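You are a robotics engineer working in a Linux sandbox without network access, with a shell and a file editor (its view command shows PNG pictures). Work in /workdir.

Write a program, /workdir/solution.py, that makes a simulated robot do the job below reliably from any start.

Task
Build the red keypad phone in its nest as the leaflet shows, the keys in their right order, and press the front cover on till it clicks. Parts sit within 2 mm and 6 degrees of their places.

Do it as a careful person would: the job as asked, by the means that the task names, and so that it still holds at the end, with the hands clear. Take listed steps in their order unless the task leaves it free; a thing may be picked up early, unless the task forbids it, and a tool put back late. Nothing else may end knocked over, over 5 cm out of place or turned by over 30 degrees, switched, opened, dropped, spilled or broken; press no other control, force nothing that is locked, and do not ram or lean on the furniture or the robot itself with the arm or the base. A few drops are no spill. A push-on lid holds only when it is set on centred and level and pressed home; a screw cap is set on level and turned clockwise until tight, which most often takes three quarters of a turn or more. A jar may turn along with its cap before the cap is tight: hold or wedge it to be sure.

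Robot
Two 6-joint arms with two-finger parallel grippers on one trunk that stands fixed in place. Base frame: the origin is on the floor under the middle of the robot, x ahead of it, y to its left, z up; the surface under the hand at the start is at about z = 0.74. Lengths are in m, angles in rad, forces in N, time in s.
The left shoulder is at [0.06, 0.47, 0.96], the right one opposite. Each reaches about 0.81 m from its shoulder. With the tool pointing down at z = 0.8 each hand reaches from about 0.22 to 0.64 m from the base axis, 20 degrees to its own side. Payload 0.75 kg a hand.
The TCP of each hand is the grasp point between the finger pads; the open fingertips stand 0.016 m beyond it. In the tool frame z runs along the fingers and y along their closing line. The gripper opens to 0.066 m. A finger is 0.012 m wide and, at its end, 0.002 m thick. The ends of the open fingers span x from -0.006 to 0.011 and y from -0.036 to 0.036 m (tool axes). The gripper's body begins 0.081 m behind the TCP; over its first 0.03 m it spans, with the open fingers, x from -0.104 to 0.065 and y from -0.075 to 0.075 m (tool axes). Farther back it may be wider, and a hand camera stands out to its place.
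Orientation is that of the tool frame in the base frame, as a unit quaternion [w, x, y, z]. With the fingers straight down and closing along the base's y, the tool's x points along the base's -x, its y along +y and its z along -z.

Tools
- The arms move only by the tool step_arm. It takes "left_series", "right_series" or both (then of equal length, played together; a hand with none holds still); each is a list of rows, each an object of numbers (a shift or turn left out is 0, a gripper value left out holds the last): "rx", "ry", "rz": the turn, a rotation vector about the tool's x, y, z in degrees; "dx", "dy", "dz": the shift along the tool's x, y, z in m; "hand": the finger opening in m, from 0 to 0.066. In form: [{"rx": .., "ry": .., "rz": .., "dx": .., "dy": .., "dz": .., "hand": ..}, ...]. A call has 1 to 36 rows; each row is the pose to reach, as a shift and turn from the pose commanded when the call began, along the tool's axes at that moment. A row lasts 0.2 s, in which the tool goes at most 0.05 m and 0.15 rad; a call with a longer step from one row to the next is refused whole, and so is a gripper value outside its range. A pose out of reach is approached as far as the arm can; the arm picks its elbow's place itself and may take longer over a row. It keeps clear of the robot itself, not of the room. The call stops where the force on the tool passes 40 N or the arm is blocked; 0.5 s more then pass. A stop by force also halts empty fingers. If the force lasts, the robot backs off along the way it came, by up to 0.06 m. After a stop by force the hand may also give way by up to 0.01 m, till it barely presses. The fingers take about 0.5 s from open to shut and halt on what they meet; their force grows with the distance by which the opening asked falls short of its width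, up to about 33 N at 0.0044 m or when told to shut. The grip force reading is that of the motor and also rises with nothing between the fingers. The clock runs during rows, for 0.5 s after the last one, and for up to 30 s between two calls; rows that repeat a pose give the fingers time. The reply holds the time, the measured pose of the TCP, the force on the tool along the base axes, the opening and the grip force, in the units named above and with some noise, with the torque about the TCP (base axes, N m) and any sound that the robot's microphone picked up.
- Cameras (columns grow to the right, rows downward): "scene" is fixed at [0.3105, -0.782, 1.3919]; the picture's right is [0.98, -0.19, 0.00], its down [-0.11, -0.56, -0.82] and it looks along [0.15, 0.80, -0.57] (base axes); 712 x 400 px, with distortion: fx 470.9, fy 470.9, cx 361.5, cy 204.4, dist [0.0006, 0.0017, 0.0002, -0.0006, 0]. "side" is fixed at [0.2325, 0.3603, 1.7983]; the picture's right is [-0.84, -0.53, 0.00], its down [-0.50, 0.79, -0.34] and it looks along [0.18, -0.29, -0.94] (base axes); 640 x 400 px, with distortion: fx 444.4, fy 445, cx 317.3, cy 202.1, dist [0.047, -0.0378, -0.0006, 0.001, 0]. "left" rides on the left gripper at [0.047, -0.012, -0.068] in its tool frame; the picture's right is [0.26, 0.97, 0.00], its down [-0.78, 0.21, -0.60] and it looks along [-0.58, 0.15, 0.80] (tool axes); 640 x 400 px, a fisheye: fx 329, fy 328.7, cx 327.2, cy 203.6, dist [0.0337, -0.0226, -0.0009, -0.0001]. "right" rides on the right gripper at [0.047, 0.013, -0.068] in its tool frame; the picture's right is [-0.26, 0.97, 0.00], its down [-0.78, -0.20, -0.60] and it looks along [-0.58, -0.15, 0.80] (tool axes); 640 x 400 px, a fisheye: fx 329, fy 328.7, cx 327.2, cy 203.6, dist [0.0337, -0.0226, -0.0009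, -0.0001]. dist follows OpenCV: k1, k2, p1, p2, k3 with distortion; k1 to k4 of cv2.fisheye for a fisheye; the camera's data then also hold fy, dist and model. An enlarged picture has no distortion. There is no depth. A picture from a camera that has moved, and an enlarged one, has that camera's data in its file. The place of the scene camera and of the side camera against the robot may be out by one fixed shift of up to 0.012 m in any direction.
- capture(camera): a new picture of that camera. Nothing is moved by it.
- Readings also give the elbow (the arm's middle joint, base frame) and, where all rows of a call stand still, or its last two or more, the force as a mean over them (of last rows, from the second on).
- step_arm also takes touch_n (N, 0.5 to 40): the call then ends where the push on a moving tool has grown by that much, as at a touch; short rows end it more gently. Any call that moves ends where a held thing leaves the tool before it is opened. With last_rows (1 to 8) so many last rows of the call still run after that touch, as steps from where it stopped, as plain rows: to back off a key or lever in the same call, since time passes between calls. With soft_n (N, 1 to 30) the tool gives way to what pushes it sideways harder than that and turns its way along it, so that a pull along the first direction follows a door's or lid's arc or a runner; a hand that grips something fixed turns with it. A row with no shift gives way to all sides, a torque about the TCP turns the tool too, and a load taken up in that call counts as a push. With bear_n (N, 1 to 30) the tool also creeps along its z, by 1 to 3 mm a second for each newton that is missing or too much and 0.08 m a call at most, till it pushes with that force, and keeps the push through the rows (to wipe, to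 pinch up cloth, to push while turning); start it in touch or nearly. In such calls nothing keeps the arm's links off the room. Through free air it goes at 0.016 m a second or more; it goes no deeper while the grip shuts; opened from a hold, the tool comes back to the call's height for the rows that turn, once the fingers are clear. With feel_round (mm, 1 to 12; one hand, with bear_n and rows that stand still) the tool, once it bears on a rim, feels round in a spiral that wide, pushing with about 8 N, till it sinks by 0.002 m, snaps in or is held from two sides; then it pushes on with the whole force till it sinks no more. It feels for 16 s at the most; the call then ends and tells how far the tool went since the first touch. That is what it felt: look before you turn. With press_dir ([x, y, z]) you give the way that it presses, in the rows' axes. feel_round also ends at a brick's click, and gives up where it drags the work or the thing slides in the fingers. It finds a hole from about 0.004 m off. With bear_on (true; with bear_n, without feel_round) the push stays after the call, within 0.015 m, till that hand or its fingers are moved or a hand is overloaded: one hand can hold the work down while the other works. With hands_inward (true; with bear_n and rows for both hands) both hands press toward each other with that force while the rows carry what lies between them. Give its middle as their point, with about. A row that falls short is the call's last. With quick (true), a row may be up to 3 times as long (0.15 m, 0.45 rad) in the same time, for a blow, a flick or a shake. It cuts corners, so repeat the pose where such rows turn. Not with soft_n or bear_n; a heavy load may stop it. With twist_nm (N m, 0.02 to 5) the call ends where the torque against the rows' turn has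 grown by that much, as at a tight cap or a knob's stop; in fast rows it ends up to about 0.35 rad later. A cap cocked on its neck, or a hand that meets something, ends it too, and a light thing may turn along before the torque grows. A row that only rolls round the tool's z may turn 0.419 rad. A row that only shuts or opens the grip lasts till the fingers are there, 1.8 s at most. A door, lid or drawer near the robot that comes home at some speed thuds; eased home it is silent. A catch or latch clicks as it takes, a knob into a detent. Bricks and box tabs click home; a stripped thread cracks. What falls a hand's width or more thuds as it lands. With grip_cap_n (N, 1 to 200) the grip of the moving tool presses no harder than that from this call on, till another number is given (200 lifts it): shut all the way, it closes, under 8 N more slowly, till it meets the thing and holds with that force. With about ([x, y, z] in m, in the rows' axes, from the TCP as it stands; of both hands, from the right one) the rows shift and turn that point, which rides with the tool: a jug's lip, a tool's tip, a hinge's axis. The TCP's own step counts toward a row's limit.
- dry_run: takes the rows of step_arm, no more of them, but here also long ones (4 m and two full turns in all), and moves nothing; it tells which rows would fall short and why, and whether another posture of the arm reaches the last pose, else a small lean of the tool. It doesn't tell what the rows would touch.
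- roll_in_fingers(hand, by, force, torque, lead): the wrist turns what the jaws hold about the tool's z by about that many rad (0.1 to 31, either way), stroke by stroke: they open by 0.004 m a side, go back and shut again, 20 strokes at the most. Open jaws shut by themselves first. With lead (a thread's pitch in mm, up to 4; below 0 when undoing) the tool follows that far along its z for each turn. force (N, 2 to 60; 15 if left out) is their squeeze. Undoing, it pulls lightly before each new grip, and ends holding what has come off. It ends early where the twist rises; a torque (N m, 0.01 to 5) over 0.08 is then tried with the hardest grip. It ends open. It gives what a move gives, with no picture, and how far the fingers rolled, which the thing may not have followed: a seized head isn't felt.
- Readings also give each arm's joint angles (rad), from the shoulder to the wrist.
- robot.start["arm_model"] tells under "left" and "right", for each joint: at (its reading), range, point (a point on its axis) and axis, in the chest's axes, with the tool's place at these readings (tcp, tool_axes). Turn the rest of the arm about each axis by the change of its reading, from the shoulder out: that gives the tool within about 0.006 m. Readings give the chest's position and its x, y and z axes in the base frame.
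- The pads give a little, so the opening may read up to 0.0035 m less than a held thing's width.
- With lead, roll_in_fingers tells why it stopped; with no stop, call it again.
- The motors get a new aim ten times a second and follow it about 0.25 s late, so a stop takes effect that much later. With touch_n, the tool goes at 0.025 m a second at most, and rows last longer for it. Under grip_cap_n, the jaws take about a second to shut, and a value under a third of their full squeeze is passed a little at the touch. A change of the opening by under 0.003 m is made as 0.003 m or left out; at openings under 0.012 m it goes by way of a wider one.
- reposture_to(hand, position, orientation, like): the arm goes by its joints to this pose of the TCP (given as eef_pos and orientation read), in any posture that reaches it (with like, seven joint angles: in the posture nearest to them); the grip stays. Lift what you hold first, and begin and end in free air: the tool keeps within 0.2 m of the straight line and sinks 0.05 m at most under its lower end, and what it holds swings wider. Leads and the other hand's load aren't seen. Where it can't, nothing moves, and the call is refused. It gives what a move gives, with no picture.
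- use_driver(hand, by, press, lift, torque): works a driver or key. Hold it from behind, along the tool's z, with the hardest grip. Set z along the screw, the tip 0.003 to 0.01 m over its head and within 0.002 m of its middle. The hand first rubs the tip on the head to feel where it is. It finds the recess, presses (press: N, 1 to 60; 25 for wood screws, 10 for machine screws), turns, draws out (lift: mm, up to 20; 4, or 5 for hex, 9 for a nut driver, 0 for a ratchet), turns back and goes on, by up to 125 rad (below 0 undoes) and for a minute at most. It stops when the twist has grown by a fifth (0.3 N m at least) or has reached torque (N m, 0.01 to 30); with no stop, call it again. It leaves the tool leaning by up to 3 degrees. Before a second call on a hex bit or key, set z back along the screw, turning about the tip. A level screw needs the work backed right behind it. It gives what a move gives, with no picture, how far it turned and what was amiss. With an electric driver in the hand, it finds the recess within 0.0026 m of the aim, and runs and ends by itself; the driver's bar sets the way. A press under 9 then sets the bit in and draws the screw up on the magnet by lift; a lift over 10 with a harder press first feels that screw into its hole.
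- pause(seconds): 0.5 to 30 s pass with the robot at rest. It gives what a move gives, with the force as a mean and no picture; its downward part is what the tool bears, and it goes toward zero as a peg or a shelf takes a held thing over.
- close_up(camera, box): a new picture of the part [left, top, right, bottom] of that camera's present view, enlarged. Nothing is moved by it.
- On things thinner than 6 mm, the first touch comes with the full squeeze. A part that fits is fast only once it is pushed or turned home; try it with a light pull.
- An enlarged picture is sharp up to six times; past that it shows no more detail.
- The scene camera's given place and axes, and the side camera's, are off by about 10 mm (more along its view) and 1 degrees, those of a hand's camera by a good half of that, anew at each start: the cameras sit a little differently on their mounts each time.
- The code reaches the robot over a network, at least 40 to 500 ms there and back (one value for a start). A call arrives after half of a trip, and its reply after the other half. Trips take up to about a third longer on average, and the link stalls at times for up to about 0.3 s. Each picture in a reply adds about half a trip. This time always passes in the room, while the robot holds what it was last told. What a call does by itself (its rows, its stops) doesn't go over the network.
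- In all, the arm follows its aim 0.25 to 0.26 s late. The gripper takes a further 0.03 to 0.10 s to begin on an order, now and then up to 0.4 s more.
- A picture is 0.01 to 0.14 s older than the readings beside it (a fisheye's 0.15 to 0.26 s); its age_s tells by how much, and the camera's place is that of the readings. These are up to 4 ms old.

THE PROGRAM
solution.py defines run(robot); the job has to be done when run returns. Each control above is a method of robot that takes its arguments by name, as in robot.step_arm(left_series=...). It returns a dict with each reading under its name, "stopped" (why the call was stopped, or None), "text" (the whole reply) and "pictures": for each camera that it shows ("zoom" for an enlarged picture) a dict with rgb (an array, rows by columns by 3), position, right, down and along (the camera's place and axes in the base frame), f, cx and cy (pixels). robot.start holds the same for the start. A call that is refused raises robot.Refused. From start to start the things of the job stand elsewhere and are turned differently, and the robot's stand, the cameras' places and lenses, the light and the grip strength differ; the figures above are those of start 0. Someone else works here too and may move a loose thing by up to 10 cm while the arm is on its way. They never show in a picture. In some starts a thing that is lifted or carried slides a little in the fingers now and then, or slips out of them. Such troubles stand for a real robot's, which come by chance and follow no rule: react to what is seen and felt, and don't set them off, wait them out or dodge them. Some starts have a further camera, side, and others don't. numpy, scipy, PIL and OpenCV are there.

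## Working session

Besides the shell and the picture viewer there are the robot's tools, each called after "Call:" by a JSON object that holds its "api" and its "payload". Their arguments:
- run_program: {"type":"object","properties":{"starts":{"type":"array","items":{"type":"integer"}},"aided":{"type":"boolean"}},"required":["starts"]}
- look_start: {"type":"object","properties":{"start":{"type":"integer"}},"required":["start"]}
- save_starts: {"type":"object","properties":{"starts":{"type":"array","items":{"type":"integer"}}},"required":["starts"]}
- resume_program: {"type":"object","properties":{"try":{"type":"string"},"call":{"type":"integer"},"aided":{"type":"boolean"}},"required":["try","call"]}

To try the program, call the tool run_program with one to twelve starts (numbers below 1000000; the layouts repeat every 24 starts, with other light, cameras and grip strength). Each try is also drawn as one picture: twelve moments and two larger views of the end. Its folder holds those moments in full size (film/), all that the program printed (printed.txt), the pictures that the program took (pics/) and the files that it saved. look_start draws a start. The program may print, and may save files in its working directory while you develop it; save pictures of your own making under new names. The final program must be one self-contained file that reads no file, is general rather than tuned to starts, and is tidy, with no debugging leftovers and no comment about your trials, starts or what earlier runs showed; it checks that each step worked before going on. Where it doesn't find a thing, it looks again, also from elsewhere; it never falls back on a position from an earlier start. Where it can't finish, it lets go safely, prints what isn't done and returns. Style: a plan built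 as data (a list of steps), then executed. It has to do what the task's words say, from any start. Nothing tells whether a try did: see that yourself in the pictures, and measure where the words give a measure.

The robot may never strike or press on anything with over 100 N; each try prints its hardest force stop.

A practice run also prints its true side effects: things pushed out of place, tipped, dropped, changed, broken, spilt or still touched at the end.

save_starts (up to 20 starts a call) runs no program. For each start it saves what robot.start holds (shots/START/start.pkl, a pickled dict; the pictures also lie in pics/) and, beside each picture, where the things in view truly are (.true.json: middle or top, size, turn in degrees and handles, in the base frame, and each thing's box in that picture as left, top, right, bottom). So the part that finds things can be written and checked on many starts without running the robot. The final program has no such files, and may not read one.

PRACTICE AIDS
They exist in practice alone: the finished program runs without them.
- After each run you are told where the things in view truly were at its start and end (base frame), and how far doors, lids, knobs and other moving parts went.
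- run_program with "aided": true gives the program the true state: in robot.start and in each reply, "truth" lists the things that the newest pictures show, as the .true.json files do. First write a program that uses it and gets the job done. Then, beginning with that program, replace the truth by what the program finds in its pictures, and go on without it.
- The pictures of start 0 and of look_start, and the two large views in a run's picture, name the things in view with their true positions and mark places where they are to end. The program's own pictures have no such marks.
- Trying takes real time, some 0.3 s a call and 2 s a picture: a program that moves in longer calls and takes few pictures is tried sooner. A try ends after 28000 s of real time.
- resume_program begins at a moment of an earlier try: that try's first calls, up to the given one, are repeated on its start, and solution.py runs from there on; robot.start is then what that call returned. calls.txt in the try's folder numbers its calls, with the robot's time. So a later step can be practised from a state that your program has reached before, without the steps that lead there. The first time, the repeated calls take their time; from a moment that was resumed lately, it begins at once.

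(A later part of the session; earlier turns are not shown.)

```bash
cd /workdir; cat src/4_arm.py
```

```text
# ---------------------------------------------------------------- free space

FLOOR_PLAN = (np.array([0.1, -0.75]), np.array([1.0, 0.75]))
PLAN_CELL = 1 * MM
RACK_HEIGHT = 0.011
LEAFLET_SLOPE = 2.6
STEEP_VIEW = np.cos(50 * DEG)
PLATFORM_CELLS = 75
PLATFORM_HEIGHT = 0.13


class Terrain:
    """Heights over a grid that lies in the x-y plane of a frame."""

    def __init__(self, frame, low, cell, heights):
        self.to_local, self.low, self.cell, self.heights = inverse(frame), low, cell, heights

    def cells(self, points):
        local = carry(self.to_local, points)
        index = np.clip((local[..., :2] - self.low) / self.cell, 0, np.array(self.heights.shape) - 1).astype(int)
        return (index[..., 0], index[..., 1]), local[..., 2]

    def at(self, points):
        return self.heights[self.cells(points)[0]]

    def gaps(self, points):
        index, heights = self.cells(points)
        return heights - self.heights[index]

    def add_box(self, shape, place):
        grid = np.meshgrid(*(np.linspace(-0.5, 0.5, 2 + int(size / self.cell * 1.5)) * size for size in shape.size))
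        index, heights = self.cells(carry(place, np.reshape(grid, (3, -1)).T + shape.middle))
        np.maximum.at(self.heights, index, heights)


def relief_of(shape, place):
    """The heights of a shape that lies level, in fine detail."""
    cell, low = 0.2 * MM, np.array([-0.056, -0.091])
    heights = np.full(np.round(-2 * low / cell).astype(int), -1, np.float32)
    layers = [slab.rings(level) for slab in shape.slabs
              for level in ([slab.top] if slab.top_outline is None else np.linspace(slab.bottom, slab.top, 5))]
    for rings in sorted(layers, key=lambda rings: rings[0][0, 2]):
        cv2.fillPoly(heights, [np.int32(np.round(((ring[:, :2] - low) / cell - 0.5) * 16)[:, ::-1]) for ring in rings],
                     float(rings[0][0, 2]), cv2.LINE_8, 4)
    return Terrain(place, low, cell, heights)


def widened(mask, width):
    return cv2.dilate(np.uint8(mask), np.ones((2 * round(width / PLAN_CELL) + 1,) * 2, np.uint8)) > 0


class Table:
    """Where the pictures have shown bare mat, and what stands in the hands' way."""

    def __init__(self, height):
        self.height = height
        size = tuple(np.round((FLOOR_PLAN[1] - FLOOR_PLAN[0]) / PLAN_CELL).astype(int))
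        self.bare, self.once_bare, self.seen, self.nest, self.fixed = (np.zeros(size, bool) for _ in range(5))
        self.leaflet = np.zeros(size, np.float32)
        self.clutter = self.terrain(np.full(size, 0.03, np.float32))

    def terrain(self, heights):
        return Terrain(pose(None, UP * self.height), FLOOR_PLAN[0], PLAN_CELL, heights)

    def height_under(self, shape, place):
        """The table's height as a part that touches it shows it best, else as the nest does."""
        lowest = carry(place, shape.corners)[:, 2].min()
        return lowest if lowest < self.height + 2.5 * MM else self.height

    def footprint(self, shape, place):
        mask = np.zeros(self.bare.shape, np.uint8)
        cells = np.int32((carry(place, shape.corners)[:, :2] - FLOOR_PLAN[0]) / PLAN_CELL)
        return cv2.fillConvexPoly(mask, cv2.convexHull(cells[:, ::-1].copy()), 1) > 0

    def note(self, picture):
        """Add a picture and return the cells that it shows.

        Mat once seen stays bare, unless a thing shows up well away from all known things.
        """
        rows, columns = np.ogrid[:picture.size[1], :picture.size[0]]
        right, down = (columns - picture.centre[0]) / picture.focal, (rows - picture.centre[1]) / picture.focal
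        slopes = -picture.camera[2, :3]
        steep = (slopes[0] * right + slopes[1] * down + slopes[2]) / np.sqrt(right ** 2 + down ** 2 + 1) > STEEP_VIEW
        marks = np.uint8((1 + (hues_in(picture) == MAT)) * (steep & ~hidden_in(picture)))
        seen = inverse(picture.camera) @ pose(None, [*(FLOOR_PLAN[0] + PLAN_CELL / 2), self.height])
        lens = np.array([[picture.focal, 0, picture.centre[0]], [0, picture.focal, picture.centre[1]], [0, 0, 1]])
        marks = cv2.warpPerspective(marks, lens @ (seen[:3, [1, 0, 3]] * (PLAN_CELL, PLAN_CELL, 1)),
                                    self.bare.shape[::-1], flags=cv2.INTER_NEAREST | cv2.WARP_INVERSE_MAP)
        covered = marks == 1
        new = cv2.erode(np.uint8(covered & ~widened(~self.bare, 0.016)), np.ones((3, 3), np.uint8))
        self.bare = (self.bare | (marks == 2)) & ~(covered & widened(new, 0.018))
        self.once_bare |= self.bare
        self.seen |= marks > 0
        return marks > 0

    def vacate(self, shape, place):
        """A part has been lifted from this pose: the mat is bare there, unless the part lay on a rack."""
        covered = self.footprint(shape, place)
        self.bare |= widened(covered, 0.015) & self.once_bare
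        if carry(place, shape.corners)[:, 2].max() < self.height + shape.size[2] + 2.5 * MM:
            self.bare |= widened(covered, 2 * MM)

    def redraw(self, pictures):
        """Forget what was known and go by these pictures."""
        self.bare[:] = self.once_bare[:] = self.seen[:] = False
        for picture in pictures:
            self.note(picture.arm.posed(picture))

    def find_leaflet(self, nest):
        """Whatever covers a wide area beyond the nest's middle is taken to rise steeply from its near edge."""
        self.nest = self.footprint(NEST, nest)
        self.fixed = ~self.bare & self.seen & ~widened(self.nest, 0.02)
        covered = np.uint8(self.fixed[::4, ::4])
        covered[:int((nest[0, 3] - FLOOR_PLAN[0][0]) / PLAN_CELL / 4)] = 0
        wide = cv2.morphologyEx(covered, cv2.MORPH_OPEN, np.ones((13, 41), np.uint8))
        behind = np.cumsum(np.maximum.accumulate(cv2.dilate(wide, np.ones((3, 9), np.uint8)), axis=0), axis=0)
        self.leaflet = cv2.resize(np.float32(behind * 4 * PLAN_CELL * LEAFLET_SLOPE), self.bare.shape[::-1],
                                  interpolation=cv2.INTER_NEAREST)
        self.furnish([])

    def ground(self, things):
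        """The heights of everything but the nest, given the (shape, pose) pairs of the loose parts."""
        racks = cv2.GaussianBlur(np.float32(~self.bare & ~widened(self.nest, 0.006)), (0, 0), 1.0)
        ground = self.terrain(np.maximum(np.clip(racks * 1.4 - 0.2, 0, 1) * np.float32(RACK_HEIGHT), self.leaflet))
        ground.heights[:PLATFORM_CELLS] = PLATFORM_HEIGHT
        for shape, place in things:
            ground.add_box(shape, place)
        return ground

    def furnish(self, things):
        """Set the heights that moves through free air keep away from."""
        heights = np.maximum(self.ground(things).heights, (self.nest | ~self.seen) * np.float32(0.024))
        self.clutter = self.terrain(cv2.dilate(heights, np.ones((17, 17), np.uint8)))

    def may_hold(self, shape, taken, with_nest):
        """A test for the points at which a shape's middle may lie, apart from these (shape, pose) pairs."""
        free = (self.leaflet == 0) & self.seen & (with_nest | ~widened(self.nest, 0.004))
        free[:PLATFORM_CELLS + 20] = False
        mask = widened(~self.bare & free, max(0.012, 0.8 * shape.radius)) & widened(free, 0.008)
        for other in taken:
            mask &= ~self.footprint(*other)
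        return self.terrain(mask).at

    def open_spots(self, radius, near, things):
        """Points near another, each with bare mat this far round it."""
        free = self.bare & (self.ground(things).heights < 0.5 * MM) & ~self.nest
        room = cv2.distanceTransform(np.uint8(free), cv2.DIST_L2, 3)[::10, ::10] * PLAN_CELL
        spots = FLOOR_PLAN[0] + 10 * PLAN_CELL * np.argwhere(room > min(radius, 0.9 * room.max()))
        chosen = []
        for spot in spots[np.argsort(np.linalg.norm(spots - near, axis=1))]:
            if len(chosen) < 3 and all(np.linalg.norm(spot - other) > 0.05 for other in chosen):
                chosen.append(spot)
        return [np.append(spot, self.height) for spot in chosen]


def box_points(x, y, z):
    """Points on the edges of a box."""
    grid = np.array(list(itertools.product(range(4), repeat=3)))
    grid = grid[np.isin(grid, (0, 3)).sum(axis=1) >= 2]
    low, high = np.array([x, y, z]).T
    return low + (high - low) * grid / 3


@functools.lru_cache(64)
def finger_points(opening, backs=(0, 2, 5, 10, 18, 30), margin=0.0):
    """Points round the fingers, in rings so many mm behind their tips."""
    rings = [np.column_stack([finger_section(max(back - UNSEEN_TIP, UNSEEN_TIP), side, opening, margin) * MM,
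                              np.full(4, TIP[2] - back * MM)]) for back in backs for side in (1, -1)]
    return np.vstack([ring + (np.roll(ring, -1, 0) - ring) * share for ring in rings for share in (0, 0.25, 0.5, 0.75)])


def finger_corners(*backs):
    return finger_points(WIDE_OPEN, backs).reshape(-1, 16, 3)[:, :4].reshape(-1, 3)


WIDE_OPEN = 0.066
PALM = np.vstack([box_points((-0.104, 0.03), (-0.035, 0.035), (-0.15, -0.081)),
                  box_points((-0.03, 0.03), (-0.075, 0.075), (-0.11, -0.081)),
                  box_points((0.035, 0.068), (-0.035, 0.035), (-0.11, -0.064)),
                  box_points((-0.03, 0.03), (-0.04, 0.04), (-0.22, -0.15)), finger_corners(70)])
OPEN_HAND = np.vstack([PALM, finger_corners(0, 30, 50), [TIP]])


# ---------------------------------------------------------------- the arms

CAMERA_MOUNT = {
    side: pose(turn(turn_vector(np.array([[0.256 * sign, 0.967, 0.0],
                                          [-0.776, 0.204 * sign, -0.597],
                                          [-0.578, 0.152 * sign, 0.802]]).T)),
               [0.047, -0.0125 * sign, -0.068])
    for side, sign in (("left", 1), ("right", -1))}
NEAREST_CAMERA_X = 0.2
JOINT_SIGNS = {"left": np.array([-1.0, 1, 1, -1, 1, -1]), "right": np.ones(6)}
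JOINT_EFFORT = np.array([2.0, 2.0, 1.5, 0.7, 1.0, 0.5])

# A joint sticks while its command is within a band about the point where it just bears its
# load, and creeps toward that point meanwhile.
STICK = np.array([0.16, 0.5, 0.53, 0.16, 0.25, 0.18]) * DEG
STICK_PER_METRE = np.array([0.0, 1.4, 0.0, 0.0, 0.0, 0.0]) * DEG
SAG = np.array([0.0, 0.0, 0.33, 0.0, 0.09, 0.0]) * DEG
SAG_PER_METRE = np.array([0.0, 2.9, 0.0, 0.0, 0.0, 0.0]) * DEG
CREEP_GAIN = np.array([2.0, 6.0, 2.5, 1.0, 1.0, 1.0])
STIFFNESS = np.array([100.0, 265.0, 227.0, 30.0, 80.0, 30.0])
LANDING_DRIFT = 0.7 * MM


class Arm:
    """One arm with its camera: its calibration, its commands and its last reading."""

    def __init__(self, robot, side, table):
        self.robot, self.side, self.table = robot, side, table
        self.lens = robot.start["pictures"][side]
        self.offsets = np.zeros(6)
        self.mount = CAMERA_MOUNT[side]
        self.load = np.zeros((0, 3))
        self.clicks = 0
        self.take(robot.start)
        self.lose_aim()

    def take(self, reply):
        self.reply = reply
        read = pose(from_quaternion(reply[self.side + "_orientation"]), reply[self.side + "_eef_pos"])
        self.read_joints = joints_at(self.side, read)
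        self.opening = reply[self.side + "_opening"]

    def lose_aim(self):
        """Guess the command from the reading, till the next absolute move sets it."""
        self.aim = self.aim_for(self.joints)
        self.aim_known = False

    @property
    def joints(self):
        return self.read_joints + self.offsets

    @property
    def tool(self):
        return tool_at(self.side, self.joints)

    def solve(self, tool, slack=0.0):
        """The joints for a tool pose, or None where it is out of reach."""
        joints = joints_at(self.side, tool)
        return joints if in_range(joints, slack) and in_range(joints - self.offsets) else None

    def aim_for(self, joints, urge=0.0):
        """The command at which the arm rests with these true joint angles, pulling this far toward a side."""
        tool, _, points = chain(self.side, joints)
        lever = np.linalg.norm(((points[3] + tool[:3, 3]) / 2 - points[0])[:2])
        stick = 0.95 * (STICK + STICK_PER_METRE * lever)
        return joints - self.offsets - SAG - SAG_PER_METRE * lever + np.clip(urge, -stick, stick)

    def play(self, aims, opening=None, **options):
        """Run commands, one a row."""
        aims = np.clip(aims, JOINT_MIN, JOINT_MAX)
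        for first in range(0, len(aims), 30):
            batch = aims[first:first + 30]
            start = tool_at(self.side, self.aim)
            rows = []
            for aim in batch:
                step = difference(start, tool_at(self.side, aim)) / [1, 1, 1, DEG, DEG, DEG]
                rows.append(dict(zip(("dx", "dy", "dz", "rx", "ry", "rz"), step.round(6).tolist())))
                if opening is not None:
                    rows[-1]["hand"] = float(np.clip(opening, 0, WIDE_OPEN))
            try:
                self.take(self.robot.step_arm(**{self.side + "_series": rows}, **options))
            except self.robot.Refused as refusal:
                raise Stopped("the %s arm refused a move: %s" % (self.side, refusal)) from refusal
            self.aim = batch[-1]
            self.clicks += any(sound in str(self.reply.get("heard")) for sound in ("click", "snap"))
            if self.reply["stopped"] or any("out of reach" in key for key in self.reply):
                self.lose_aim()
                raise Stopped("the %s arm stopped: %s" % (self.side, self.reply["stopped"] or "out of reach"))

    def rows_to(self, aims, pace=1.0, last=None):
        """The way through these commands, cut into rows that the robot accepts."""
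        rows, last = [], self.aim if last is None else last
        for aim in aims:
            count = 1
            while True:
                part = [last + (aim - last) * (i + 1) / count for i in range(count)]
                tools = [tool_at(self.side, joints) for joints in [last] + part]
                steps = np.array([difference(a, b) for a, b in zip(tools, tools[1:])])
                size = max(np.linalg.norm(steps[:, :3], axis=1).max() / 0.04,
                           np.linalg.norm(steps[:, 3:], axis=1).max() / 0.14,
                           np.abs(aim - last).max() / count / 0.18) / pace
                if size <= 1:
                    break
                count = max(count + 1, int(count * size))
            rows, last = rows + part, aim
        return rows

    def fix_aim(self):
        """Repeat the command as an absolute move, after which it is known exactly."""
        tool = tool_at(self.side, self.aim)
        like = np.insert(self.aim * JOINT_SIGNS[self.side], 2, 0.0)
        with contextlib.suppress(self.robot.Refused):
            self.take(self.robot.reposture_to(hand=self.side, position=tool[:3, 3].tolist(),
                                              orientation=to_quaternion(tool[:3, :3]), like=like.tolist()))
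            self.aim_known = True

    def clearance(self, joints):
        """The least gap under the hand and its load."""
        return self.table.clutter.gaps(carry(tool_at(self.side, joints), np.vstack([OPEN_HAND, self.load]))).min()

    def raised(self, joints, height):
        """A posture with the tool higher by so much, drawn back as far as the reach demands."""
        tool = tool_at(self.side, joints)
        inward = unit((SHOULDER[self.side] - tool[:3, 3]) * (1, 1, 0))
        for back in np.arange(0.2, 1.5, 0.3) * height:
            lifted = self.solve(shifted(tool, UP * height + inward * back))
            if lifted is not None:
                return lifted
        return joints - np.array([0, 2 * height, 0, 0, 0, 0])

    def route(self, goal):
        """Postures that lead to the goal with the most room that there is to be had."""
        start, best = self.joints, None
        enough = min(0.02, self.clearance(start), self.clearance(goal)) - 0.002
        for height in (0.0, 0.03, 0.06, 0.1, 0.16, 0.24):
            way = [self.raised(start, height), self.raised(goal, height), goal] if height else [goal]
            room = min(self.clearance(a + (b - a) * share) for a, b in zip([start] + way, way)
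                       for share in np.linspace(0, 1, 3 + int(np.abs(b - a).max() / 0.06)))
            if room >= enough:
                return way
            if best is None or room > best[0]:
                best = room, way
        if best[0] < min(enough, 0) - 0.02:
            raise Trouble("no free way for the %s hand" % self.side)
        return best[1]

    def go(self, goal, opening=None):
        """Move through free air to a posture."""
        way = self.route(goal)
        aims = [self.aim_for(joints, joints - before) for joints, before in zip(way, [self.joints] + way)]
        uncapped = {"grip_cap_n": 200} if opening else {}
        self.play(self.rows_to(aims, 0.6 if len(self.load) else 1.0), opening, **uncapped)
        if not self.aim_known:
            self.fix_aim()

    def follow(self, way, opening=None, pace=0.25):
        """Go through nearby postures, after taking up the slack of the joints that have to move."""
        present = self.joints
        urge = CREEP_GAIN * (way[-1] - present)
        taut = self.rows_to([self.aim_for(present, 0.8 * CREEP_GAIN * (way[0] - present))])
        self.play(taut + self.rows_to([self.aim_for(joints, urge) for joints in way], pace, taut[-1]), opening)

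    def slide(self, goal, opening=None):
        """Move the tool in a straight line to a pose."""
        start = self.tool
        step = difference(start, goal)
        count = 1 + int(np.linalg.norm(step[:3]) / 0.01)
        self.follow([joints_at(self.side, start @ twist(step * (i + 1) / count)) for i in range(count)], opening)

    def miss(self, goal, point):
        """How far a point that rides with the tool, and the tool's turn, are from the goal's."""
        tool = self.tool
        return np.concatenate([carry(goal, point) - carry(tool, point), turn_vector(goal[:3, :3] @ tool[:3, :3].T)])

    def settle(self, goal, points, tolerance, yaw=0.0, steady=False):
        """Correct the command till points that ride with the tool are near their goals; return what is still missing.

        The tolerance is given along two level axes, turned by the yaw, and upward. To be steady,
        the points must also be bound to stay within it for a moment as the arm creeps on.
        """
        joints, middle, tries = joints_at(self.side, goal), points.mean(axis=0), 45 if steady else 20
        weights = np.repeat([1, max(np.linalg.norm(points - middle, axis=1).max(), 0.02)], 3)
        ease = np.array([1, 0.5, 1, 0.7, 0.7, 1])
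        slopes = weights[:, None] * jacobian(self.side, joints, carry(goal, middle)) * ease
        solver = ease[:, None] * np.linalg.solve(slopes.T @ slopes + 1e-5 * np.eye(6), slopes.T) * weights
        learnt, before = np.zeros(6), None
        for done in range(tries):
            now = (carry(goal, points) - carry(self.tool, points)) @ about_z(yaw) / tolerance
            off, limit = np.abs(now).max(), 1 + 1.5 * (done / tries) ** 2
            ahead = np.inf if before is None else np.abs(now + 0.7 * (now - before)).max()
            if off < limit and (ahead < limit or not steady):
                break
            if steady and off < 1.4 * limit and (before is None or ahead < off - 0.05):
                before = now
                self.play([self.aim])
                continue
            step = solver @ (self.miss(goal, middle) * (1, 1, 1, 0.5, 0.5, 0.7))
            self.play(self.rows_to([self.aim_for(joints, CREEP_GAIN * step) + learnt]))
            learnt, before = np.clip(learnt + np.clip(0.5 * step, -0.1 * DEG, 0.1 * DEG), -DEG, DEG), None
        else:
            self.aim_known = False
        return self.miss(goal, middle)

    def swing(self, point, rise):
        """Raise or lower a point that rides with the tool by the shoulder alone; the other joints stick meanwhile."""
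        joints = self.joints
        joints[1] += rise / jacobian(self.side, joints, carry(self.tool, point))[2, 1]
        self.follow([joints], pace=0.12)

    def land(self, goal, points, sideways):
        """Sink along the shoulder's arc to a goal where something stops the tool; return how far short that was."""
        middle = points.mean(axis=0)
        arc = jacobian(self.side, joints_at(self.side, goal), carry(goal, middle))[:3, 1]
        inward = unit((SHOULDER[self.side] - goal[:3, 3]) * (1, 1, 0))
        above = shifted(goal, arc / arc[2] * 8 * MM + inward * LANDING_DRIFT)
        if abs(self.miss(above, middle)[2]) > 3 * MM:
            self.slide(above)
        self.settle(above, points, (sideways, sideways, max(sideways, 1.3 * MM)))
        for press in (3.5 * MM, 7 * MM):
            self.swing(middle, self.miss(goal, middle)[2] - press)
            if self.miss(goal, middle)[2] > -0.7 * MM:
                break
        return -self.miss(goal, middle)[2]

    def push(self, joints, point, force):
        """Push straight down with a point that rides with the tool, and that just touches in this posture."""
        urge = -force * jacobian(self.side, joints, carry(tool_at(self.side, joints), point))[2] / STIFFNESS
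        aim = self.aim_for(joints, urge) + urge
        self.play(self.rows_to([aim], 0.15) + [aim])

    def relax(self):
        """Stop pressing, without moving."""
        self.play([self.aim_for(self.joints, np.array([0, -0.3 * DEG, 0, 0, 0, 0]))] * 2)

    def grip(self, opening, **options):
        """Work the fingers while the arm's command stays as it is."""
        self.play([self.aim] * 2, opening, **options)

    def photo(self, point=None, radius=0.0):
        """An enlarged picture of a ball about a point, or of the whole view."""
        self.take(self.robot.pause(seconds=0.5))
        tool, (height, width) = self.tool, self.lens["rgb"].shape[:2]
        camera, box = tool @ self.mount, np.array([0.5 * width - 0.55 * height, 0, 0.5 * width + 0.55 * height, height])
        if point is not None:
            seen = carry(inverse(camera), point)
            aside = np.hypot(seen[0], seen[1]) + 1e-9
            centre = self.lens["f"] * np.arctan2(aside, seen[2]) * seen[:2] / aside + (self.lens["cx"], self.lens["cy"])
            half = np.clip(self.lens["f"] * np.arctan(radius / np.linalg.norm(seen)), 40, height / 2)
            centre = np.clip(centre, half, (width - half, height - half))
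            box = np.concatenate([centre - half, centre + half])
        shot = self.robot.close_up(camera=self.side, box=[int(edge) for edge in box])["pictures"]["zoom"]
        picture = Picture(np.asarray(shot["rgb"], np.uint8), shot["f"], np.array([shot["cx"], shot["cy"]]), camera)
        picture.arm, picture.read_joints, picture.opening = self, self.read_joints, self.opening
        return self.posed(picture)

    def posed(self, picture):
        """A picture of this arm's camera, placed by the calibration as it is now."""
        tool = tool_at(self.side, picture.read_joints + self.offsets)
        picture.camera, picture.hiding = tool @ self.mount, [(fingers_shape(picture.opening, 0, 65, 0.7), tool)]
        return picture

    def viewpoint(self, point, distance, toward=UP, spin=None):
        """A posture whose camera sees a point from about this direction, between the open fingers."""
        postures, present = [], self.joints
        gaze = unit(carry(inverse(self.mount), TIP + (0.005, 0, 0)))
        to_tool = pose(about_x(np.pi) @ turn(np.cross(gaze, UP))) @ inverse(self.mount)
        for slant, bearing in [(0, 0)] + list(itertools.product((13, 26, 39, 50), range(0, 360, 30))):
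            aside = about_z(bearing * DEG) @ about_y(slant * DEG)
            off = np.arccos(np.clip(aside[:, 2] @ unit(toward), -1, 1))
            for roll, farther in itertools.product(np.arange(0, 360, 24) * DEG, (1.0, 1.3)):
                camera = pose(aside @ about_z(roll), point + aside[:, 2] * distance * farther)
                joints = self.solve(camera @ to_tool, 0.08)
                if joints is not None and camera[0, 3] > NEAREST_CAMERA_X:
                    effort = 0.25 * JOINT_EFFORT @ np.abs(joints - present) + 0.3 * abs(joints[3])
                    cost = 4 * off + 3 * (farther - 1) + effort
                    postures.append((cost + (0 if spin is None else abs(joints[5] - spin)), len(postures), joints))
        for _, _, joints in sorted(postures):
            if self.clearance(joints) > 0.015:
                return joints
        raise Trouble("the %s camera cannot be brought to look there" % self.side)

    def look(self, point, distance, radius, toward=UP, spin=None):
        self.go(self.viewpoint(point, distance, toward, spin), WIDE_OPEN)
        return self.photo(point, radius)

    def park(self):
        outward, self.aim_known = 0.25 if self.side == "left" else -0.25, False
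        self.go(np.array([outward, -0.55, 2.25, 0.0, 1.3, np.clip(self.joints[5], -1.5, 1.5)]))


# ---------------------------------------------------------------- calibration

OFFSET_DOUBT = np.array([1.5, 0.7, 0.7, 4.0, 2.5, 2.0]) * DEG
MOUNT_DOUBT = np.array([7 * MM] * 3 + [1.2 * DEG] * 3)
NEST_DOUBT = np.array([0.1, 0.1, 0.01, 0.05 * DEG, 0.05 * DEG, 1.0])


class Calibration:
    """The joints' offsets, the cameras' mounts and the nest's pose, from sights of the fingers and the nest."""

    def __init__(self, arms):
        self.arms, self.sights = arms, []
        self.numbers = np.zeros(12 * len(arms) + 6)
        self.doubt = np.concatenate([OFFSET_DOUBT, MOUNT_DOUBT] * len(arms) + [NEST_DOUBT])
        self.nest_guess, self.has_nest = np.eye(4), False

    def guess_nest(self, seen, height):
        self.nest_guess, self.has_nest = pose(about_z(yaw_of(seen)), [seen[0, 3], seen[1, 3], height]), True

    @property
    def nest(self):
        return self.nest_guess @ twist(self.numbers[-6:])

    def of_arm(self, arm, numbers):
        first = 12 * self.arms.index(arm)
        return numbers[first:first + 6], CAMERA_MOUNT[arm.side] @ twist(numbers[first + 6:first + 12])

    def misses(self, numbers):
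        result = [numbers / self.doubt]
        for arm, joints, seen, weight in self.sights:
            offsets, mount = self.of_arm(arm, numbers)
            thing = np.eye(4) if joints is None else (
                inverse(tool_at(arm.side, joints + offsets)) @ self.nest_guess @ twist(numbers[-6:]))
            result.append(weight @ difference(seen, inverse(mount) @ thing))
        return np.concatenate(result)

    def add(self, arm, picture, estimate, of_nest):
        seen = inverse(picture.camera) @ estimate.pose
        self.sights.append((arm, picture.read_joints if of_nest else None, seen,
                            np.linalg.cholesky(np.linalg.inv(estimate.covariance)).T))
        self.numbers = least_squares(self.misses, self.numbers, x_scale=self.doubt, loss="soft_l1", f_scale=2.5,
                                     max_nfev=12).x
        for each in self.arms:
            each.offsets, each.mount = self.of_arm(each, self.numbers)

    def add_fingers(self, arm):
        """Picture the fingers, half shut and open, to learn where the camera sits on the hand."""
        shifts = np.array(list(itertools.product((-0.016, -0.005, 0.005, 0.016), repeat=3)))
        for opening in (0.028, WIDE_OPEN):
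            arm.grip(opening)
            picture, tool = arm.photo(carry(arm.tool, TIP / 2), 0.05), arm.tool
            fingers, roots = fingers_shape(arm.opening, 0, 32), fingers_shape(arm.opening, 28, 65, 1.0)

            def fit_from(start, doubt, finest):
                picture.hiding = [(roots, start)]
                return fit(picture, fingers, Estimate(start, spread(0.01, 1.5 * DEG if finest > 1 else 0.1)), (),
                           spread(0.1 * MM, 0.3 * DEG), finest, Estimate(start, spread(doubt, 0)))

            best = max((fit_from(tool @ pose(None, shift), 0.006, 5) for shift in shifts), key=lambda e: e.score)
            best = fit_from(fit_from(best.pose, 2 * MM, 1).pose, 0.5 * MM, 1)
            if best.score < 0.55:
                return False
            self.add(arm, picture, best, of_nest=False)
            shifts = shifts[:1] * 0
        return True
```

```bash
cd /workdir; cat dev/hook.py; cat dev/x8.py; cat dev/x4.py; cat dev/p5.py; cat dev/mp.py; cat dev/lr.sh
```

```text
# ---- dev hooks
import pickle,os,time,traceback,sys,copy
np.set_printoptions(linewidth=220,suppress=True,precision=1)
META=[]; SEEN=[]; LOGF=open('log.txt','w'); G=dict(calls=0,t=0,truth={},sounds=[])
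TRUE={'red back shell':'back shell','white battery':'battery','ringer speaker':'speaker','vibration motor':'motor','motor':'motor','earpiece':'earpiece','keypad board':'board','key frame':'key frame','small display':'display','red front cover':'front cover','call key row':'call row','key row one to three':'row 123','key row four to six':'row 456','key row seven to nine':'row 789','star key row':'row *0#'}
def log(*a): print('%4d %6.1f'%(G['calls'],G['t']),*a,file=LOGF,flush=True)
def dump(name,x): pickle.dump(x,open(name,'wb'))
def P(p): return '[%.1f %.1f %.1f|y%.1f t%.1f]'%(*(p[:3,3]*1e3),yaw_of(p)/DEG,tilt_of(p)/DEG)
def D(a,b):
    d=difference(a,b); return '(%.2f %.2f %.2f|%.1f %.1f %.1f)'%(*(d[:3]*1e3),*(d[3:]/DEG))
class Proxy:
    def __init__(s,r): s.r=r; s.start=r.start; s.Refused=r.Refused
    def __getattr__(s,n):
        f=getattr(s.r,n)
        def g(**k):
            x=f(**k); G['calls']+=1; G['t']=x.get('time',G['t'])
            if x.get('truth'): G['truth']=x['truth']
            extra={a:b for a,b in x.items() if 'joints allow' not in a and 'cx and cy' not in a and not a.startswith(('left_','right_','chest')) and a not in('time','text','pictures','truth','stopped','stops so far')}
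            if extra or x.get('stopped'): log('   !!',n,x.get('stopped'),str(extra)[:300])
            return x
        return g
def truth(name):
    T=G['truth']
    for t in (T if isinstance(T,list) else []):
        if TRUE.get(t.get('name'))==name: return 'T[%.0f %.0f %.0f|y%.0f t%.0f]'%(t['centre'][0]*1e3,t['centre'][1]*1e3,t['foot_top_z'][0]*1e3,t['yaw'],t['tilt'])
_photo=Arm.photo
def photo(self,*a,**k):
    p=_photo(self,*a,**k); p.number=len(META); G['pic']=p.number
    META.append(dict(side=self.side,focal=p.focal,centre=p.centre,camera=p.camera,read=self.read_joints,opening=self.opening,tool=self.tool,time=self.reply['time'],by=sys._getframe(1).f_code.co_name,truth=G['truth']))
    dump('meta.pkl',META); return p
Arm.photo=photo
def wrap(cls,name,after=None,before=None):
    f=getattr(cls,name)
    def g(self,*a,**k):
        if before: before(self,*a,**k)
        c,t=G['calls'],time.process_time()
        try: r=f(self,*a,**k)
        except Trouble as e:
            if not getattr(e,'told',0): log('  TROUBLE in',name,type(e).__name__,e,'pic',G.get('pic')); e.told=1
            raise
        G['n'],G['cpu']=G['calls']-c,time.process_time()-t
        if after: after(self,r,*a,**k)
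        return r
    setattr(cls,name,g)
def note(name,p): SEEN.append((G.get('pic'),name,p)); dump('seen.pkl',SEEN)
def mv(m):
    h=m.grasp.hold
    return '%s%s%s c%.1f w%.0f o%.0f lean%.0f tip%s'%(m.arm.side[0],'L' if m.grasp.ledge else '' if m.grasp.square is None else '~','>seat' if m.to_seat else '>'+face_up(m.target),m.cost,m.grasp.width*1e3,m.opening*1e3,np.degrees(np.arcsin(h[2,0])),carry(h,TIP)*1e3)+' tool tilt %.0f'%(180-tilt_of(m.target@h)/DEG)+' '+P(m.target)
def cal_after(w,r,side):
    c=w.calibration; n=c.numbers; k=12*list(w.arms).index(side)
    log('cal',side,'off',n[k:k+6]/DEG,'mount',n[k+6:k+9]*1e3,n[k+9:k+12]/DEG,'nest',P(c.nest),'res',np.sqrt((c.misses(n)[30:].reshape(-1,6)**2).mean(1)))
wrap(Workplace,'calibrate',cal_after)
wrap(Workplace,'survey',lambda w,r:log('survey pic',G['pic'],'cpu %.0f missing'%G['cpu'],[n for n in SEATS if n not in w.loose and n not in w.seated]))
def insp(w,r,name,guess):
    s=w.loose[name][0] if r else guess
    note(name,s.pose); log(' inspect',name,r,'pic',G['pic'],P(s.pose),'%.2f'%s.score,'off '+D(w.seat_of(name),s.pose)+' ps %.2f %.2f'%(G['ps'],G['ss']) if np.linalg.norm((w.seat_of(name)-s.pose)[:3,3])<0.03 else '','cpu %.1f'%G['cpu'],truth(name))
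wrap(Workplace,'inspect',insp)
wrap(Workplace,'look_round',lambda w,r,name,c:log(' look_round',name,len(r)))
wrap(Planner,'best_move',lambda s,r,*a:log(' plan',mv(r) if r.arm else 'none>drag c99 w0 o0 lean0 tip[0 0 0]','cpu %.1f'%G['cpu']))
wrap(Planner,'move_as_held',lambda s,r,*a:log(' as held',mv(r),'room %.1f'%(s.finger_room(r.grasp,shifted(r.target,UP*s.rise*r.to_seat))*1e3)))
def sight(h,r,g): note(h.name,r.pose); log('  see pic',G['pic'],P(r.pose),'%.2f'%r.score,'d',D(g.pose,r.pose),truth(h.name) or '')
wrap(Handling,'sight',sight)
def mh(h,r,pic,holds,slips,*x):
    p=h.arm.tool@h.held.pose; G['hd']=np.abs(difference(holds[0],h.held.pose)/np.repeat([0.1*MM,0.2*DEG],3)).max()>1 and 'MOVED'+D(holds[0],h.held.pose) or ''
    if not x: note(h.name,p); log('  see pic',G['pic'],P(p),'%.2f'%h.held.score,'d',D(holds[0],h.held.pose),truth(h.name) or '')
wrap(Handling,'measure_hold',mh)
def sup(h,r):
    s=h.place.seat_of(h.name); p=h.arm.tool@h.held.pose; note(h.name,p); log('  phone pic',G['pic'],D(s,r@s),'%.2f %.2f'%(G.get('ps',0),G.get('ss',0)),'part off',D(r@s,p),'h%.2f'%h.held.score,G['hd'],truth(h.name) or '')
wrap(Handling,'sight_phone',sup)
_fit=fit
def fit(pic,shape,*a,**k):
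    r=_fit(pic,shape,*a,**k)
    if shape.size[1]>0.16: G['ps']=r.score; G['ss']=0
    elif a and a[0].covariance is SUPPORT_DOUBT: G['ss']=r.score
    return r
_rev=Workplace.review
def review(w,*a):
    b=set(w.seated); _rev(w,*a)
    if b-set(w.seated): log(' STRUCK OFF',b-set(w.seated))
Workplace.review=review
wrap(Arm,'settle',lambda a,r,*x,**k:log('  settle n',G['n'],'miss',r*np.repeat([1e3,1/DEG],3)))
wrap(Arm,'land',lambda a,r,g,p,*x:log('  land short %.1f'%(r*1e3),'miss',a.miss(g,p.mean(0))*np.repeat([1e3,1/DEG],3),'q',a.joints[1:3]/DEG))
wrap(Arm,'grip',lambda a,r,o,*x,**k:log('  grip %.1f -> %.1f'%(o*1e3,a.opening*1e3),'F',a.reply[a.side+'_grasp_force']))
for n in('pick','put_on_table','put_in_seat','recover'): wrap(Handling,n,None,lambda h,*a,n=n:log(' >',n))
wrap(Handling,'advance');wrap(Handling,'move')
wrap(Arm,'push',lambda a,r,j,p,f:log('  push',f,'F',a.reply[a.side+'_force'],'sunk',a.miss(tool_at(a.side,j),p)*np.repeat([1e3,1/DEG],3),'clicks',a.clicks))
wrap(Workplace,'note_seated',lambda w,r,n:log(' SEATED',n))
_carry_out=carry_out
def save_state(place,tag):
    keep=[(a,a.robot) for a in place.arms.values()]; over=place.overviews; place.overviews=[]
    for a,_ in keep: a.robot=None
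    def plain(o):
        if isinstance(o,np.ndarray): return o
        if isinstance(o,dict): return {k:plain(v) for k,v in o.items()}
        if isinstance(o,(list,tuple)): return type(o)(plain(v) for v in o)
        if isinstance(o,Arm): return ('ARM',o.side)
        if isinstance(o,Estimate): return ('EST',o.pose,o.covariance,o.score)
        return o
    t=place.table; c=place.calibration
    S=dict(calls=G['calls'],place={k:plain(v) for k,v in vars(place).items() if k not in('table','arms','calibration','robot','phone')},
      table=dict(height=t.height,bare=np.packbits(t.bare),seen=np.packbits(t.seen),leaflet=t.leaflet[::4,::4]),cal={k:plain(v) for k,v in vars(c).items() if k!='arms'},
      arms={s:{k:v for k,v in vars(a).items() if k not in('robot','table','lens','reply')} for s,a in place.arms.items()},lens={s:{k:v for k,v in a.lens.items() if k!='rgb'} for s,a in place.arms.items()})
    dump('state_%s.pkl'%tag,S); place.overviews=over
    for a,r in keep: a.robot=r
def load_state(robot,path):
    S=pickle.load(open(path,'rb')); G['calls']=S['calls']
    robot.start=dict(robot.start); robot.start['pictures']={s:dict(l,rgb=np.zeros((400,640,3),np.uint8)) for s,l in S['lens'].items()}
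    if 'left_eef_pos' not in robot.start or 'right_eef_pos' not in robot.start: robot.start.update({k:v for k,v in robot.pause(seconds=0.5).items() if k!='pictures'})
    w=Workplace(robot)
    def back(o):
        if isinstance(o,tuple) and len(o) and isinstance(o[0],str) and o[0]=='ARM': return w.arms[o[1]]
        if isinstance(o,tuple) and len(o) and isinstance(o[0],str) and o[0]=='EST': return Estimate(*o[1:])
        if isinstance(o,dict): return {k:back(v) for k,v in o.items()}
        if isinstance(o,(list,tuple)): return type(o)(back(v) for v in o)
        return o
    vars(w).update(back(S['place'])); vars(w.calibration).update(back(S['cal']))
    for s,a in w.arms.items(): vars(a).update(S['arms'][s])
    w.seated=list(w.seated)
    t=w.table; t.height=S['table']['height']
    for k in('bare','seen'): setattr(t,k,np.unpackbits(S['table'][k])[:t.bare.size].reshape(t.bare.shape)>0)
    t.once_bare=t.bare.copy(); t.leaflet=np.repeat(np.repeat(S['table']['leaflet'],4,0),4,1); t.nest=t.footprint(NEST,w.nest); t.furnish(w.loose_things())
    return w
def carry_out(place,step):
    k=PLAN.index(step)
    if k>=G.get('last',99): raise Trouble('last')
    if k!=G.get('k'):
        if not os.path.exists('state_%d.pkl'%k): save_state(place,k)
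        log('=====',k,step.part,'(resume at call %d)'%G['calls']); G['k']=k
    _carry_out(place,step)
_run=run
def run(robot):
    try: _run(Proxy(robot))
    except Exception: log(traceback.format_exc()); print(traceback.format_exc()[-600:])
    log('END cpu %.0f'%time.process_time())
CALLF=open('calls.log','w')
_play=Arm.play
def play(self,aims,opening=None,**k):
    try: _play(self,aims,opening,**k)
    finally:
        r=self.reply; print('%4d %6.1f %s %-8s n%d'%(G['calls'],G['t'],self.side[0],sys._getframe(1).f_code.co_name,len(aims)),'aim',np.round(aims[-1]/DEG,2).tolist(),'r-a',np.round((self.read_joints-aims[-1])/DEG,2).tolist(),'tip',np.round(carry(self.tool,TIP)*1e3,1).tolist(),'F',r[self.side+'_force'],file=CALLF,flush=True)
        if G.get('text'): print(r['text'],file=CALLF)
Arm.play=play
def resume(path,last=99):
    def run(robot):
        robot=Proxy(robot)
        try:
            w=load_state(robot,'/workdir/runs/'+path)
            G['last']=last; work(w)
        except Trouble as e: log('STOP',e)
        except Exception: log(traceback.format_exc()); print(traceback.format_exc()[-300:])
        log('END cpu %.0f'%time.process_time())
    return run
def run(robot):
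    robot=Proxy(robot)
    try:
        w=Workplace(robot); w.calibrate('right')
        global side_for,faces_of; side_for=lambda p:'right'
        c=[np.array(t['centre']) for t in robot.start['truth'] if t['name']=='small display'][0]
        variant=int(abs(robot.start['left_force'][0])*10+abs(robot.start['right_force'][1])*10+0.5)%2; log('VARIANT',variant)
        w.arms['right'].look(np.array([0.36,0.0,0.74]),0.22,0.125) and None
        w.remember('display',w.look_round('display',c))
        log('===== 6 display (')
        for k in range(4):
            if not w.inspect('display',w.loose['display'][0]) and not any(w.inspect('display',g) for g in w.look_round('display',c)[:2]): break
            seen=w.loose['display'][0]
            if seen.pose[0,3]<0.5: break
            keep=faces_of
            if variant and face_up(seen.pose)=='top':
                _b=Planner.best_move
                def bm(s,*a):
                    global faces_of
                    s.stagings; faces_of=lambda n:['top']
                    try: return _b(s,*a)
                    finally: faces_of=keep; Planner.best_move=_b
                Planner.best_move=bm
            w.survey=lambda:None
            try: Handling(w,SEATS['display']).move(seen)
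            except Trouble as e: log('RESULT',e); break
    except Exception: log(traceback.format_exc()); print(traceback.format_exc()[-600:])
    log('END cpu %.0f'%time.process_time())
MOVES_PER_PART=6; MOST_TROUBLES=1
from lib import *
def listing(run,name='display',top=10,which=0):
    S=pickle.load(open('../runs/%s/seen.pkl'%run,'rb')); w=state(run+'/state_%d.pkl'%PLAN.index(SEATS[name])); src=[q for j,n,q in S if n==name][which]
    pl=Planner(w,SEATS[name]); src=shifted(src,UP*(w.table.height-w.table.height_under(pl.shape,src))); print(run,P(src)); out={}
    for g in [g for f in faces_of(name) if src[2,:3]@FACES[f][2]>0.4 for g in itertools.chain(square_grasps(name,f),askew_grasps(name,f,src))]:
        for arm in w.arms.values():
            c,o=pl.pick_cost(arm,g,src)
            if c<np.inf:
                t=src@g.hold; y=g.hold[:3,1]; sq=g.hold if g.square is None else g.square
                roll=np.degrees(np.arcsin(y[2])); skew=np.degrees(np.arcsin(np.cross(sq[:3,1],y)[2])); tw=np.round(np.degrees(turn_vector(g.hold[:3,:3]@sq[:3,:3].T))); key=(arm.side[0],round(g.width*1e3),str(tw))
                r=(c+g.cost,g.cost,pl.posture_cost(arm,t),180-tilt_of(t)/DEG,g.depth*1e3,o*1e3,carry(g.hold,TIP)*1e3,arm.solve(t)[1:3]/DEG)
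                if key not in out or r[0]<out[key][0]: out[key]=r
    for k,r in sorted(out.items(),key=lambda x:x[1][0])[:top]: print('  ',k,'c%.1f g%.1f post%.1f tilt%.0f d%.1f o%.0f'%r[:6],np.round(r[6]),np.round(r[7]))
if __name__=='__main__':
    for run in sys.argv[1:]: listing(run)
# mp.py cols size run:pic ... (pic negative = plain; suffix z = zoom on estimate)
from lib import *
cols,size=int(sys.argv[1]),int(sys.argv[2]); ims=[];lab=[]
for a in sys.argv[3:]:
    run,ks=a.split(':'); get,M=pics(run); S=pickle.load(open('/workdir/runs/%s/seen.pkl'%run,'rb'))
    for k in ks.split(','):
        i=abs(int(k.rstrip('z'))); p=get(i); sc=[(SHAPES.get(n,NEST),q) for j,n,q in S if j==i or (j==i+1 and M[i]['by']=='look' and M[i+1]['by']=='look')][-1:]
        if k[-1]=='z':
            c=p.pixels(carry(sc[0][1],sc[0][0].middle)); r=int(p.scale_at(sc[0][1][:3,3])*(sc[0][0].radius*1.1+0.006)); z=size/2/r
            p=Picture(cv2.warpAffine(p.rgb,np.array([[z,0,size/2-z*c[0]],[0,z,size/2-z*c[1]]]),(size,size),flags=cv2.INTER_CUBIC),p.focal*z,(p.centre-c)*z+size/2,p.camera,p.hiding)
        if k[0]=='-': sc=[]
        if not sc: p.hiding=()
        ims.append(draw(p,sc,size)); lab.append('%s %d %s'%(run.split('start')[1],i,M[i]['by']))
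sheet(ims,cols,lab)
#!/bin/bash
# lr.sh RUN fromcall tocall : log lines by call number
awk -v a=$2 -v b=$3 '$1+0>=a && $1+0<=b' ../runs/$1/log.txt | sed -e 's/^ *\([0-9]*\) *[0-9.]* */\1 /' -e 's/  */ /g' -e 's/ pic / /' -e 's/ cpu [0-9.]*//' -e 's/ tt .*\] / /' | cut -c1-${4:-170}
```

```bash
cd /workdir/dev; for s in 57 129 105; do echo "== $s"; ./lr.sh 038_start$s 40 400 150 | grep -v settle | head -60; done
```

```text
== 57
49 look_round display 1
49 ===== 6 display (
55 inspect display True 16 [657.6 -77.8 750.1|y-111.8 t24.8] 0.71 T[658 -75 740|y-111 t25]
55 plan r~>top c28.1 w3 o40 lean10 tip[ 11.3 -16.5 1.4] tool tilt 40 [340.0 -99.5 746.7|y180.0 t15.0]
55 > pick
59 see 17 [657.8 -78.0 749.9|y-111.8 t25.0] 0.63 d (0.15 0.30 -0.03|-0.2 -0.1 -0.1) T[658 -75 740|y-111 t25]
65 grip 0.0 -> 18.4 F 12.1
68 TROUBLE in measure_hold Lost the display is not in the fingers 18
68 > recover
69 grip 0.0 -> 0.0 F 24.6
70 grip 23.7 -> 24.1 F 0.1
78 inspect display True 20 [656.3 -80.6 749.9|y-108.2 t24.9] 0.70 T[657 -77 740|y-108 t25]
78 plan r~>top c28.4 w3 o37 lean-4 tip[-14.2 -15.7 1.6] tool tilt 35 [340.0 -99.1 750.8|y180.0 t30.0]
78 > pick
81 see 21 [656.5 -81.0 749.6|y-108.2 t25.1] 0.75 d (0.33 0.41 -0.12|-0.2 0.1 0.0) T[657 -77 740|y-108 t25]
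104 TROUBLE in pick Trouble the fingers do not get down beside the display 21
104 > recover
113 inspect display True 23 [656.2 -80.4 749.9|y-108.2 t24.9] 0.71 T[657 -77 740|y-108 t25]
113 plan r~>top c28.5 w3 o40 lean-10 tip[ 11.3 -16.4 1.4] tool tilt 29 [340.4 -99.2 750.8|y150.0 t30.0]
113 > pick
116 see 24 [656.3 -80.7 749.9|y-108.1 t24.7] 0.58 d (0.21 0.20 0.12|0.2 -0.0 0.1) T[657 -77 740|y-108 t25]
130 grip 0.0 -> 0.0 F 25.1
133 TROUBLE in measure_hold Lost the display is not in the fingers 25
133 > recover
134 grip 0.0 -> 0.0 F 24.6
135 grip 5.3 -> 6.1 F 0.0
143 inspect display True 27 [661.0 -76.3 748.5|y-88.0 t19.9] 0.72 T[661 -73 740|y-88 t20]
143 plan r~>top c31.5 w42 o59 lean-62 tip[-0.2 0.8 2.2] tool tilt 34 [340.0 -99.1 750.8|y180.0 t30.0]
143 > pick
146 see 28 [660.9 -76.3 748.5|y-88.0 t20.2] 0.70 d (0.00 -0.12 -0.04|-0.3 -0.0 0.0) T[661 -73 740|y-88 t20]
154 grip 0.0 -> 0.0 F 8.1
154 TROUBLE in pick Trouble the fingers have missed the display 28
154 > recover
155 grip 5.3 -> 6.1 F 0.0
157 END
== 129
49 look_round display 1
49 ===== 6 display (
55 inspect display True 16 [657.4 -78.0 751.1|y-111.6 t24.8] 0.72 T[658 -74 740|y-111 t25]
55 plan r~>top c35.1 w42 o64 lean-67 tip[-0.3 0.7 2.4] tool tilt 40 [340.0 -99.1 752.0|y180.0 t30.0]
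55 > pick
58 see 17 [657.5 -78.1 750.7|y-111.6 t25.1] 0.77 d (0.13 0.32 -0.23|-0.3 -0.1 -0.0) T[658 -74 740|y-111 t25]
61 land short 0.6 miss [ 1.2 1.3 -0.6 0.1 -0.2 0.1] q [67.4 43.8]
62 grip 0.0 -> 45.2 F 12.5
63 !! step_arm stopped in row 5 (right hand): the force on the tool passed its limit at 40 N (the readings are from after the stop); the commanded pos
63 TROUBLE in pick Stopped the right arm stopped: stopped in row 5 (right hand): the force on the tool passed its limit at 40 N (the readings are from
63 > recover
64 grip 0.0 -> 45.2 F 12.8
64 > put_on_table
65 !! step_arm stopped in row 3 (right hand): the force on the tool passed its limit at 47 N (the readings are from after the stop); the commanded pos
65 TROUBLE in put_on_table Stopped the right arm stopped: stopped in row 3 (right hand): the force on the tool passed its limit at 47 N (the readings 
66 grip 0.0 -> 45.2 F 12.9
66 > put_on_table
67 !! step_arm stopped in row 3 (right hand): the force on the tool passed its limit at 56 N (the readings are from after the stop); the commanded pos
67 TROUBLE in put_on_table Stopped the right arm stopped: stopped in row 3 (right hand): the force on the tool passed its limit at 56 N (the readings 
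68 grip 50.5 -> 50.6 F 0.0
77 inspect display True 19 [661.9 -83.5 749.5|y-93.2 t19.6] 0.68 T[663 -80 740|y-93 t20]
77 plan r~>top c30.5 w42 o64 lean54 tip[-0.4 0.8 1.8] tool tilt 28 [340.0 -99.1 752.0|y180.0 t30.0]
77 > pick
81 see 20 [662.1 -83.3 749.6|y-93.4 t19.8] 0.93 d (-0.22 0.08 0.10|-0.2 0.0 -0.1) T[663 -80 740|y-93 t20]
87 land short 0.7 miss [-0.4 1. -0.7 0.4 -0.4 0.2] q [68.4 39. ]
88 grip 0.0 -> 2.8 F 13.2
88 TROUBLE in pick Trouble the fingers have missed the display 20
88 > recover
89 grip 8.1 -> 8.0 F 1.4
97 inspect display True 22 [662.3 -55.5 744.0|y-84.2 t0.3] 0.79 T[662 -52 740|y-84 t0]
97 plan r~>top c37.1 w42 o59 lean-50 tip[-0.6 2.2 5.1] tool tilt 36 [340.0 -99.5 747.9|y180.0 t15.0]
97 > pick
100 see 23 [662.3 -55.7 743.6|y-84.3 t0.2] 0.77 d (0.17 -0.01 -0.41|-0.0 -0.1 -0.1) T[662 -52 740|y-84 t0]
109 grip 0.0 -> 41.2 F 11.9
112 see 24 [661.8 -56.2 772.3|y-68.2 t0.5] 0.52 d (-0.43 0.50 1.61|-0.3 -0.4 16.1) T[667 -50 767|y-67 t0]
112 as held r>top c17.4 w42 o66 lean-50 tip[0.3 2. 3.8] tool tilt 35 [339.8 -99.6 747.9|y-150.0 t15.0] room 4.0
112 > put_on_table
115 land short -2.3 miss [ 0.7 -1.7 2.3 0.1 -0.4 -0.1] q [52.5 71.5]
117 grip 46.5 -> 46.2 F 0.1
125 inspect display True 26 [341.5 -102.6 742.5|y-149.0 t0.4] 0.77 T[342 -100 740|y-149 t0]
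125 END
== 105
50 look_round display 1
50 ===== 6 display (
56 inspect display True 16 [657.6 -77.9 750.5|y-111.7 t24.8] 0.69 T[658 -75 740|y-111 t25]
56 plan r~>top c35.8 w42 o64 lean-67 tip[-0.3 0.7 2.4] tool tilt 40 [330.0 -89.1 751.3|y180.0 t30.0]
56 > pick
59 see 17 [657.8 -78.1 750.2|y-111.5 t25.0] 0.79 d (0.15 0.36 -0.18|-0.3 -0.3 0.0) T[658 -75 740|y-111 t25]
62 land short 0.7 miss [-0.1 0.5 -0.7 0.1 -0.5 0. ] q [68.1 42.5]
63 grip 0.0 -> 17.7 F 11.7
63 TROUBLE in pick Trouble the fingers have missed the display 17
63 > recover
64 grip 23.0 -> 22.2 F 0.1
72 inspect display True 19 [669.8 -67.9 743.3|y-103.9 t0.2] 0.81 T[669 -64 740|y-103 t0]
72 plan r~>top c36.0 w34 o61 lean-50 tip[-1.5 0.9 3.8] tool tilt 39 [329.6 -89.8 747.7|y150.0 t13.6]
72 > pick
75 see 20 [669.5 -68.0 743.1|y-103.8 t0.1] 0.71 d (0.17 -0.20 -0.20|-0.2 -0.1 0.1) T[669 -64 740|y-103 t0]
80 land short 0.5 miss [-0.1 2. -0.5 0.6 -0.6 0.5] q [68.1 46.3]
81 grip 0.0 -> 33.3 F 12.0
84 see 21 [668.3 -72.1 771.6|y-135.5 t1.3] 0.23 d (0.67 -0.62 0.80|0.2 -0.9 -31.8) T[678 -59 768|y-135 t1]
84 as held r>top c17.0 w34 o66 lean-50 tip[-1.6 0.2 3.7] tool tilt 36 [329.6 -89.8 747.7|y150.0 t13.6] room 4.7
84 > put_on_table
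88 land short -3.2 miss [ 0.8 -0.5 3.2 0.6 -0.7 0.1] q [45.1 87.8]
90 grip 38.6 -> 38.4 F 0.1
98 inspect display True 23 [340.0 -96.2 741.3|y150.4 t0.3] 0.83 T[340 -93 740|y151 t0]
98 END
```

```bash
cd /workdir/dev; export OMP_NUM_THREADS=1 OPENBLAS_NUM_THREADS=1; python mp.py 3 420 038_start129:-15,-16,-17,-18,-19,-20
```

```text
(no output)
```

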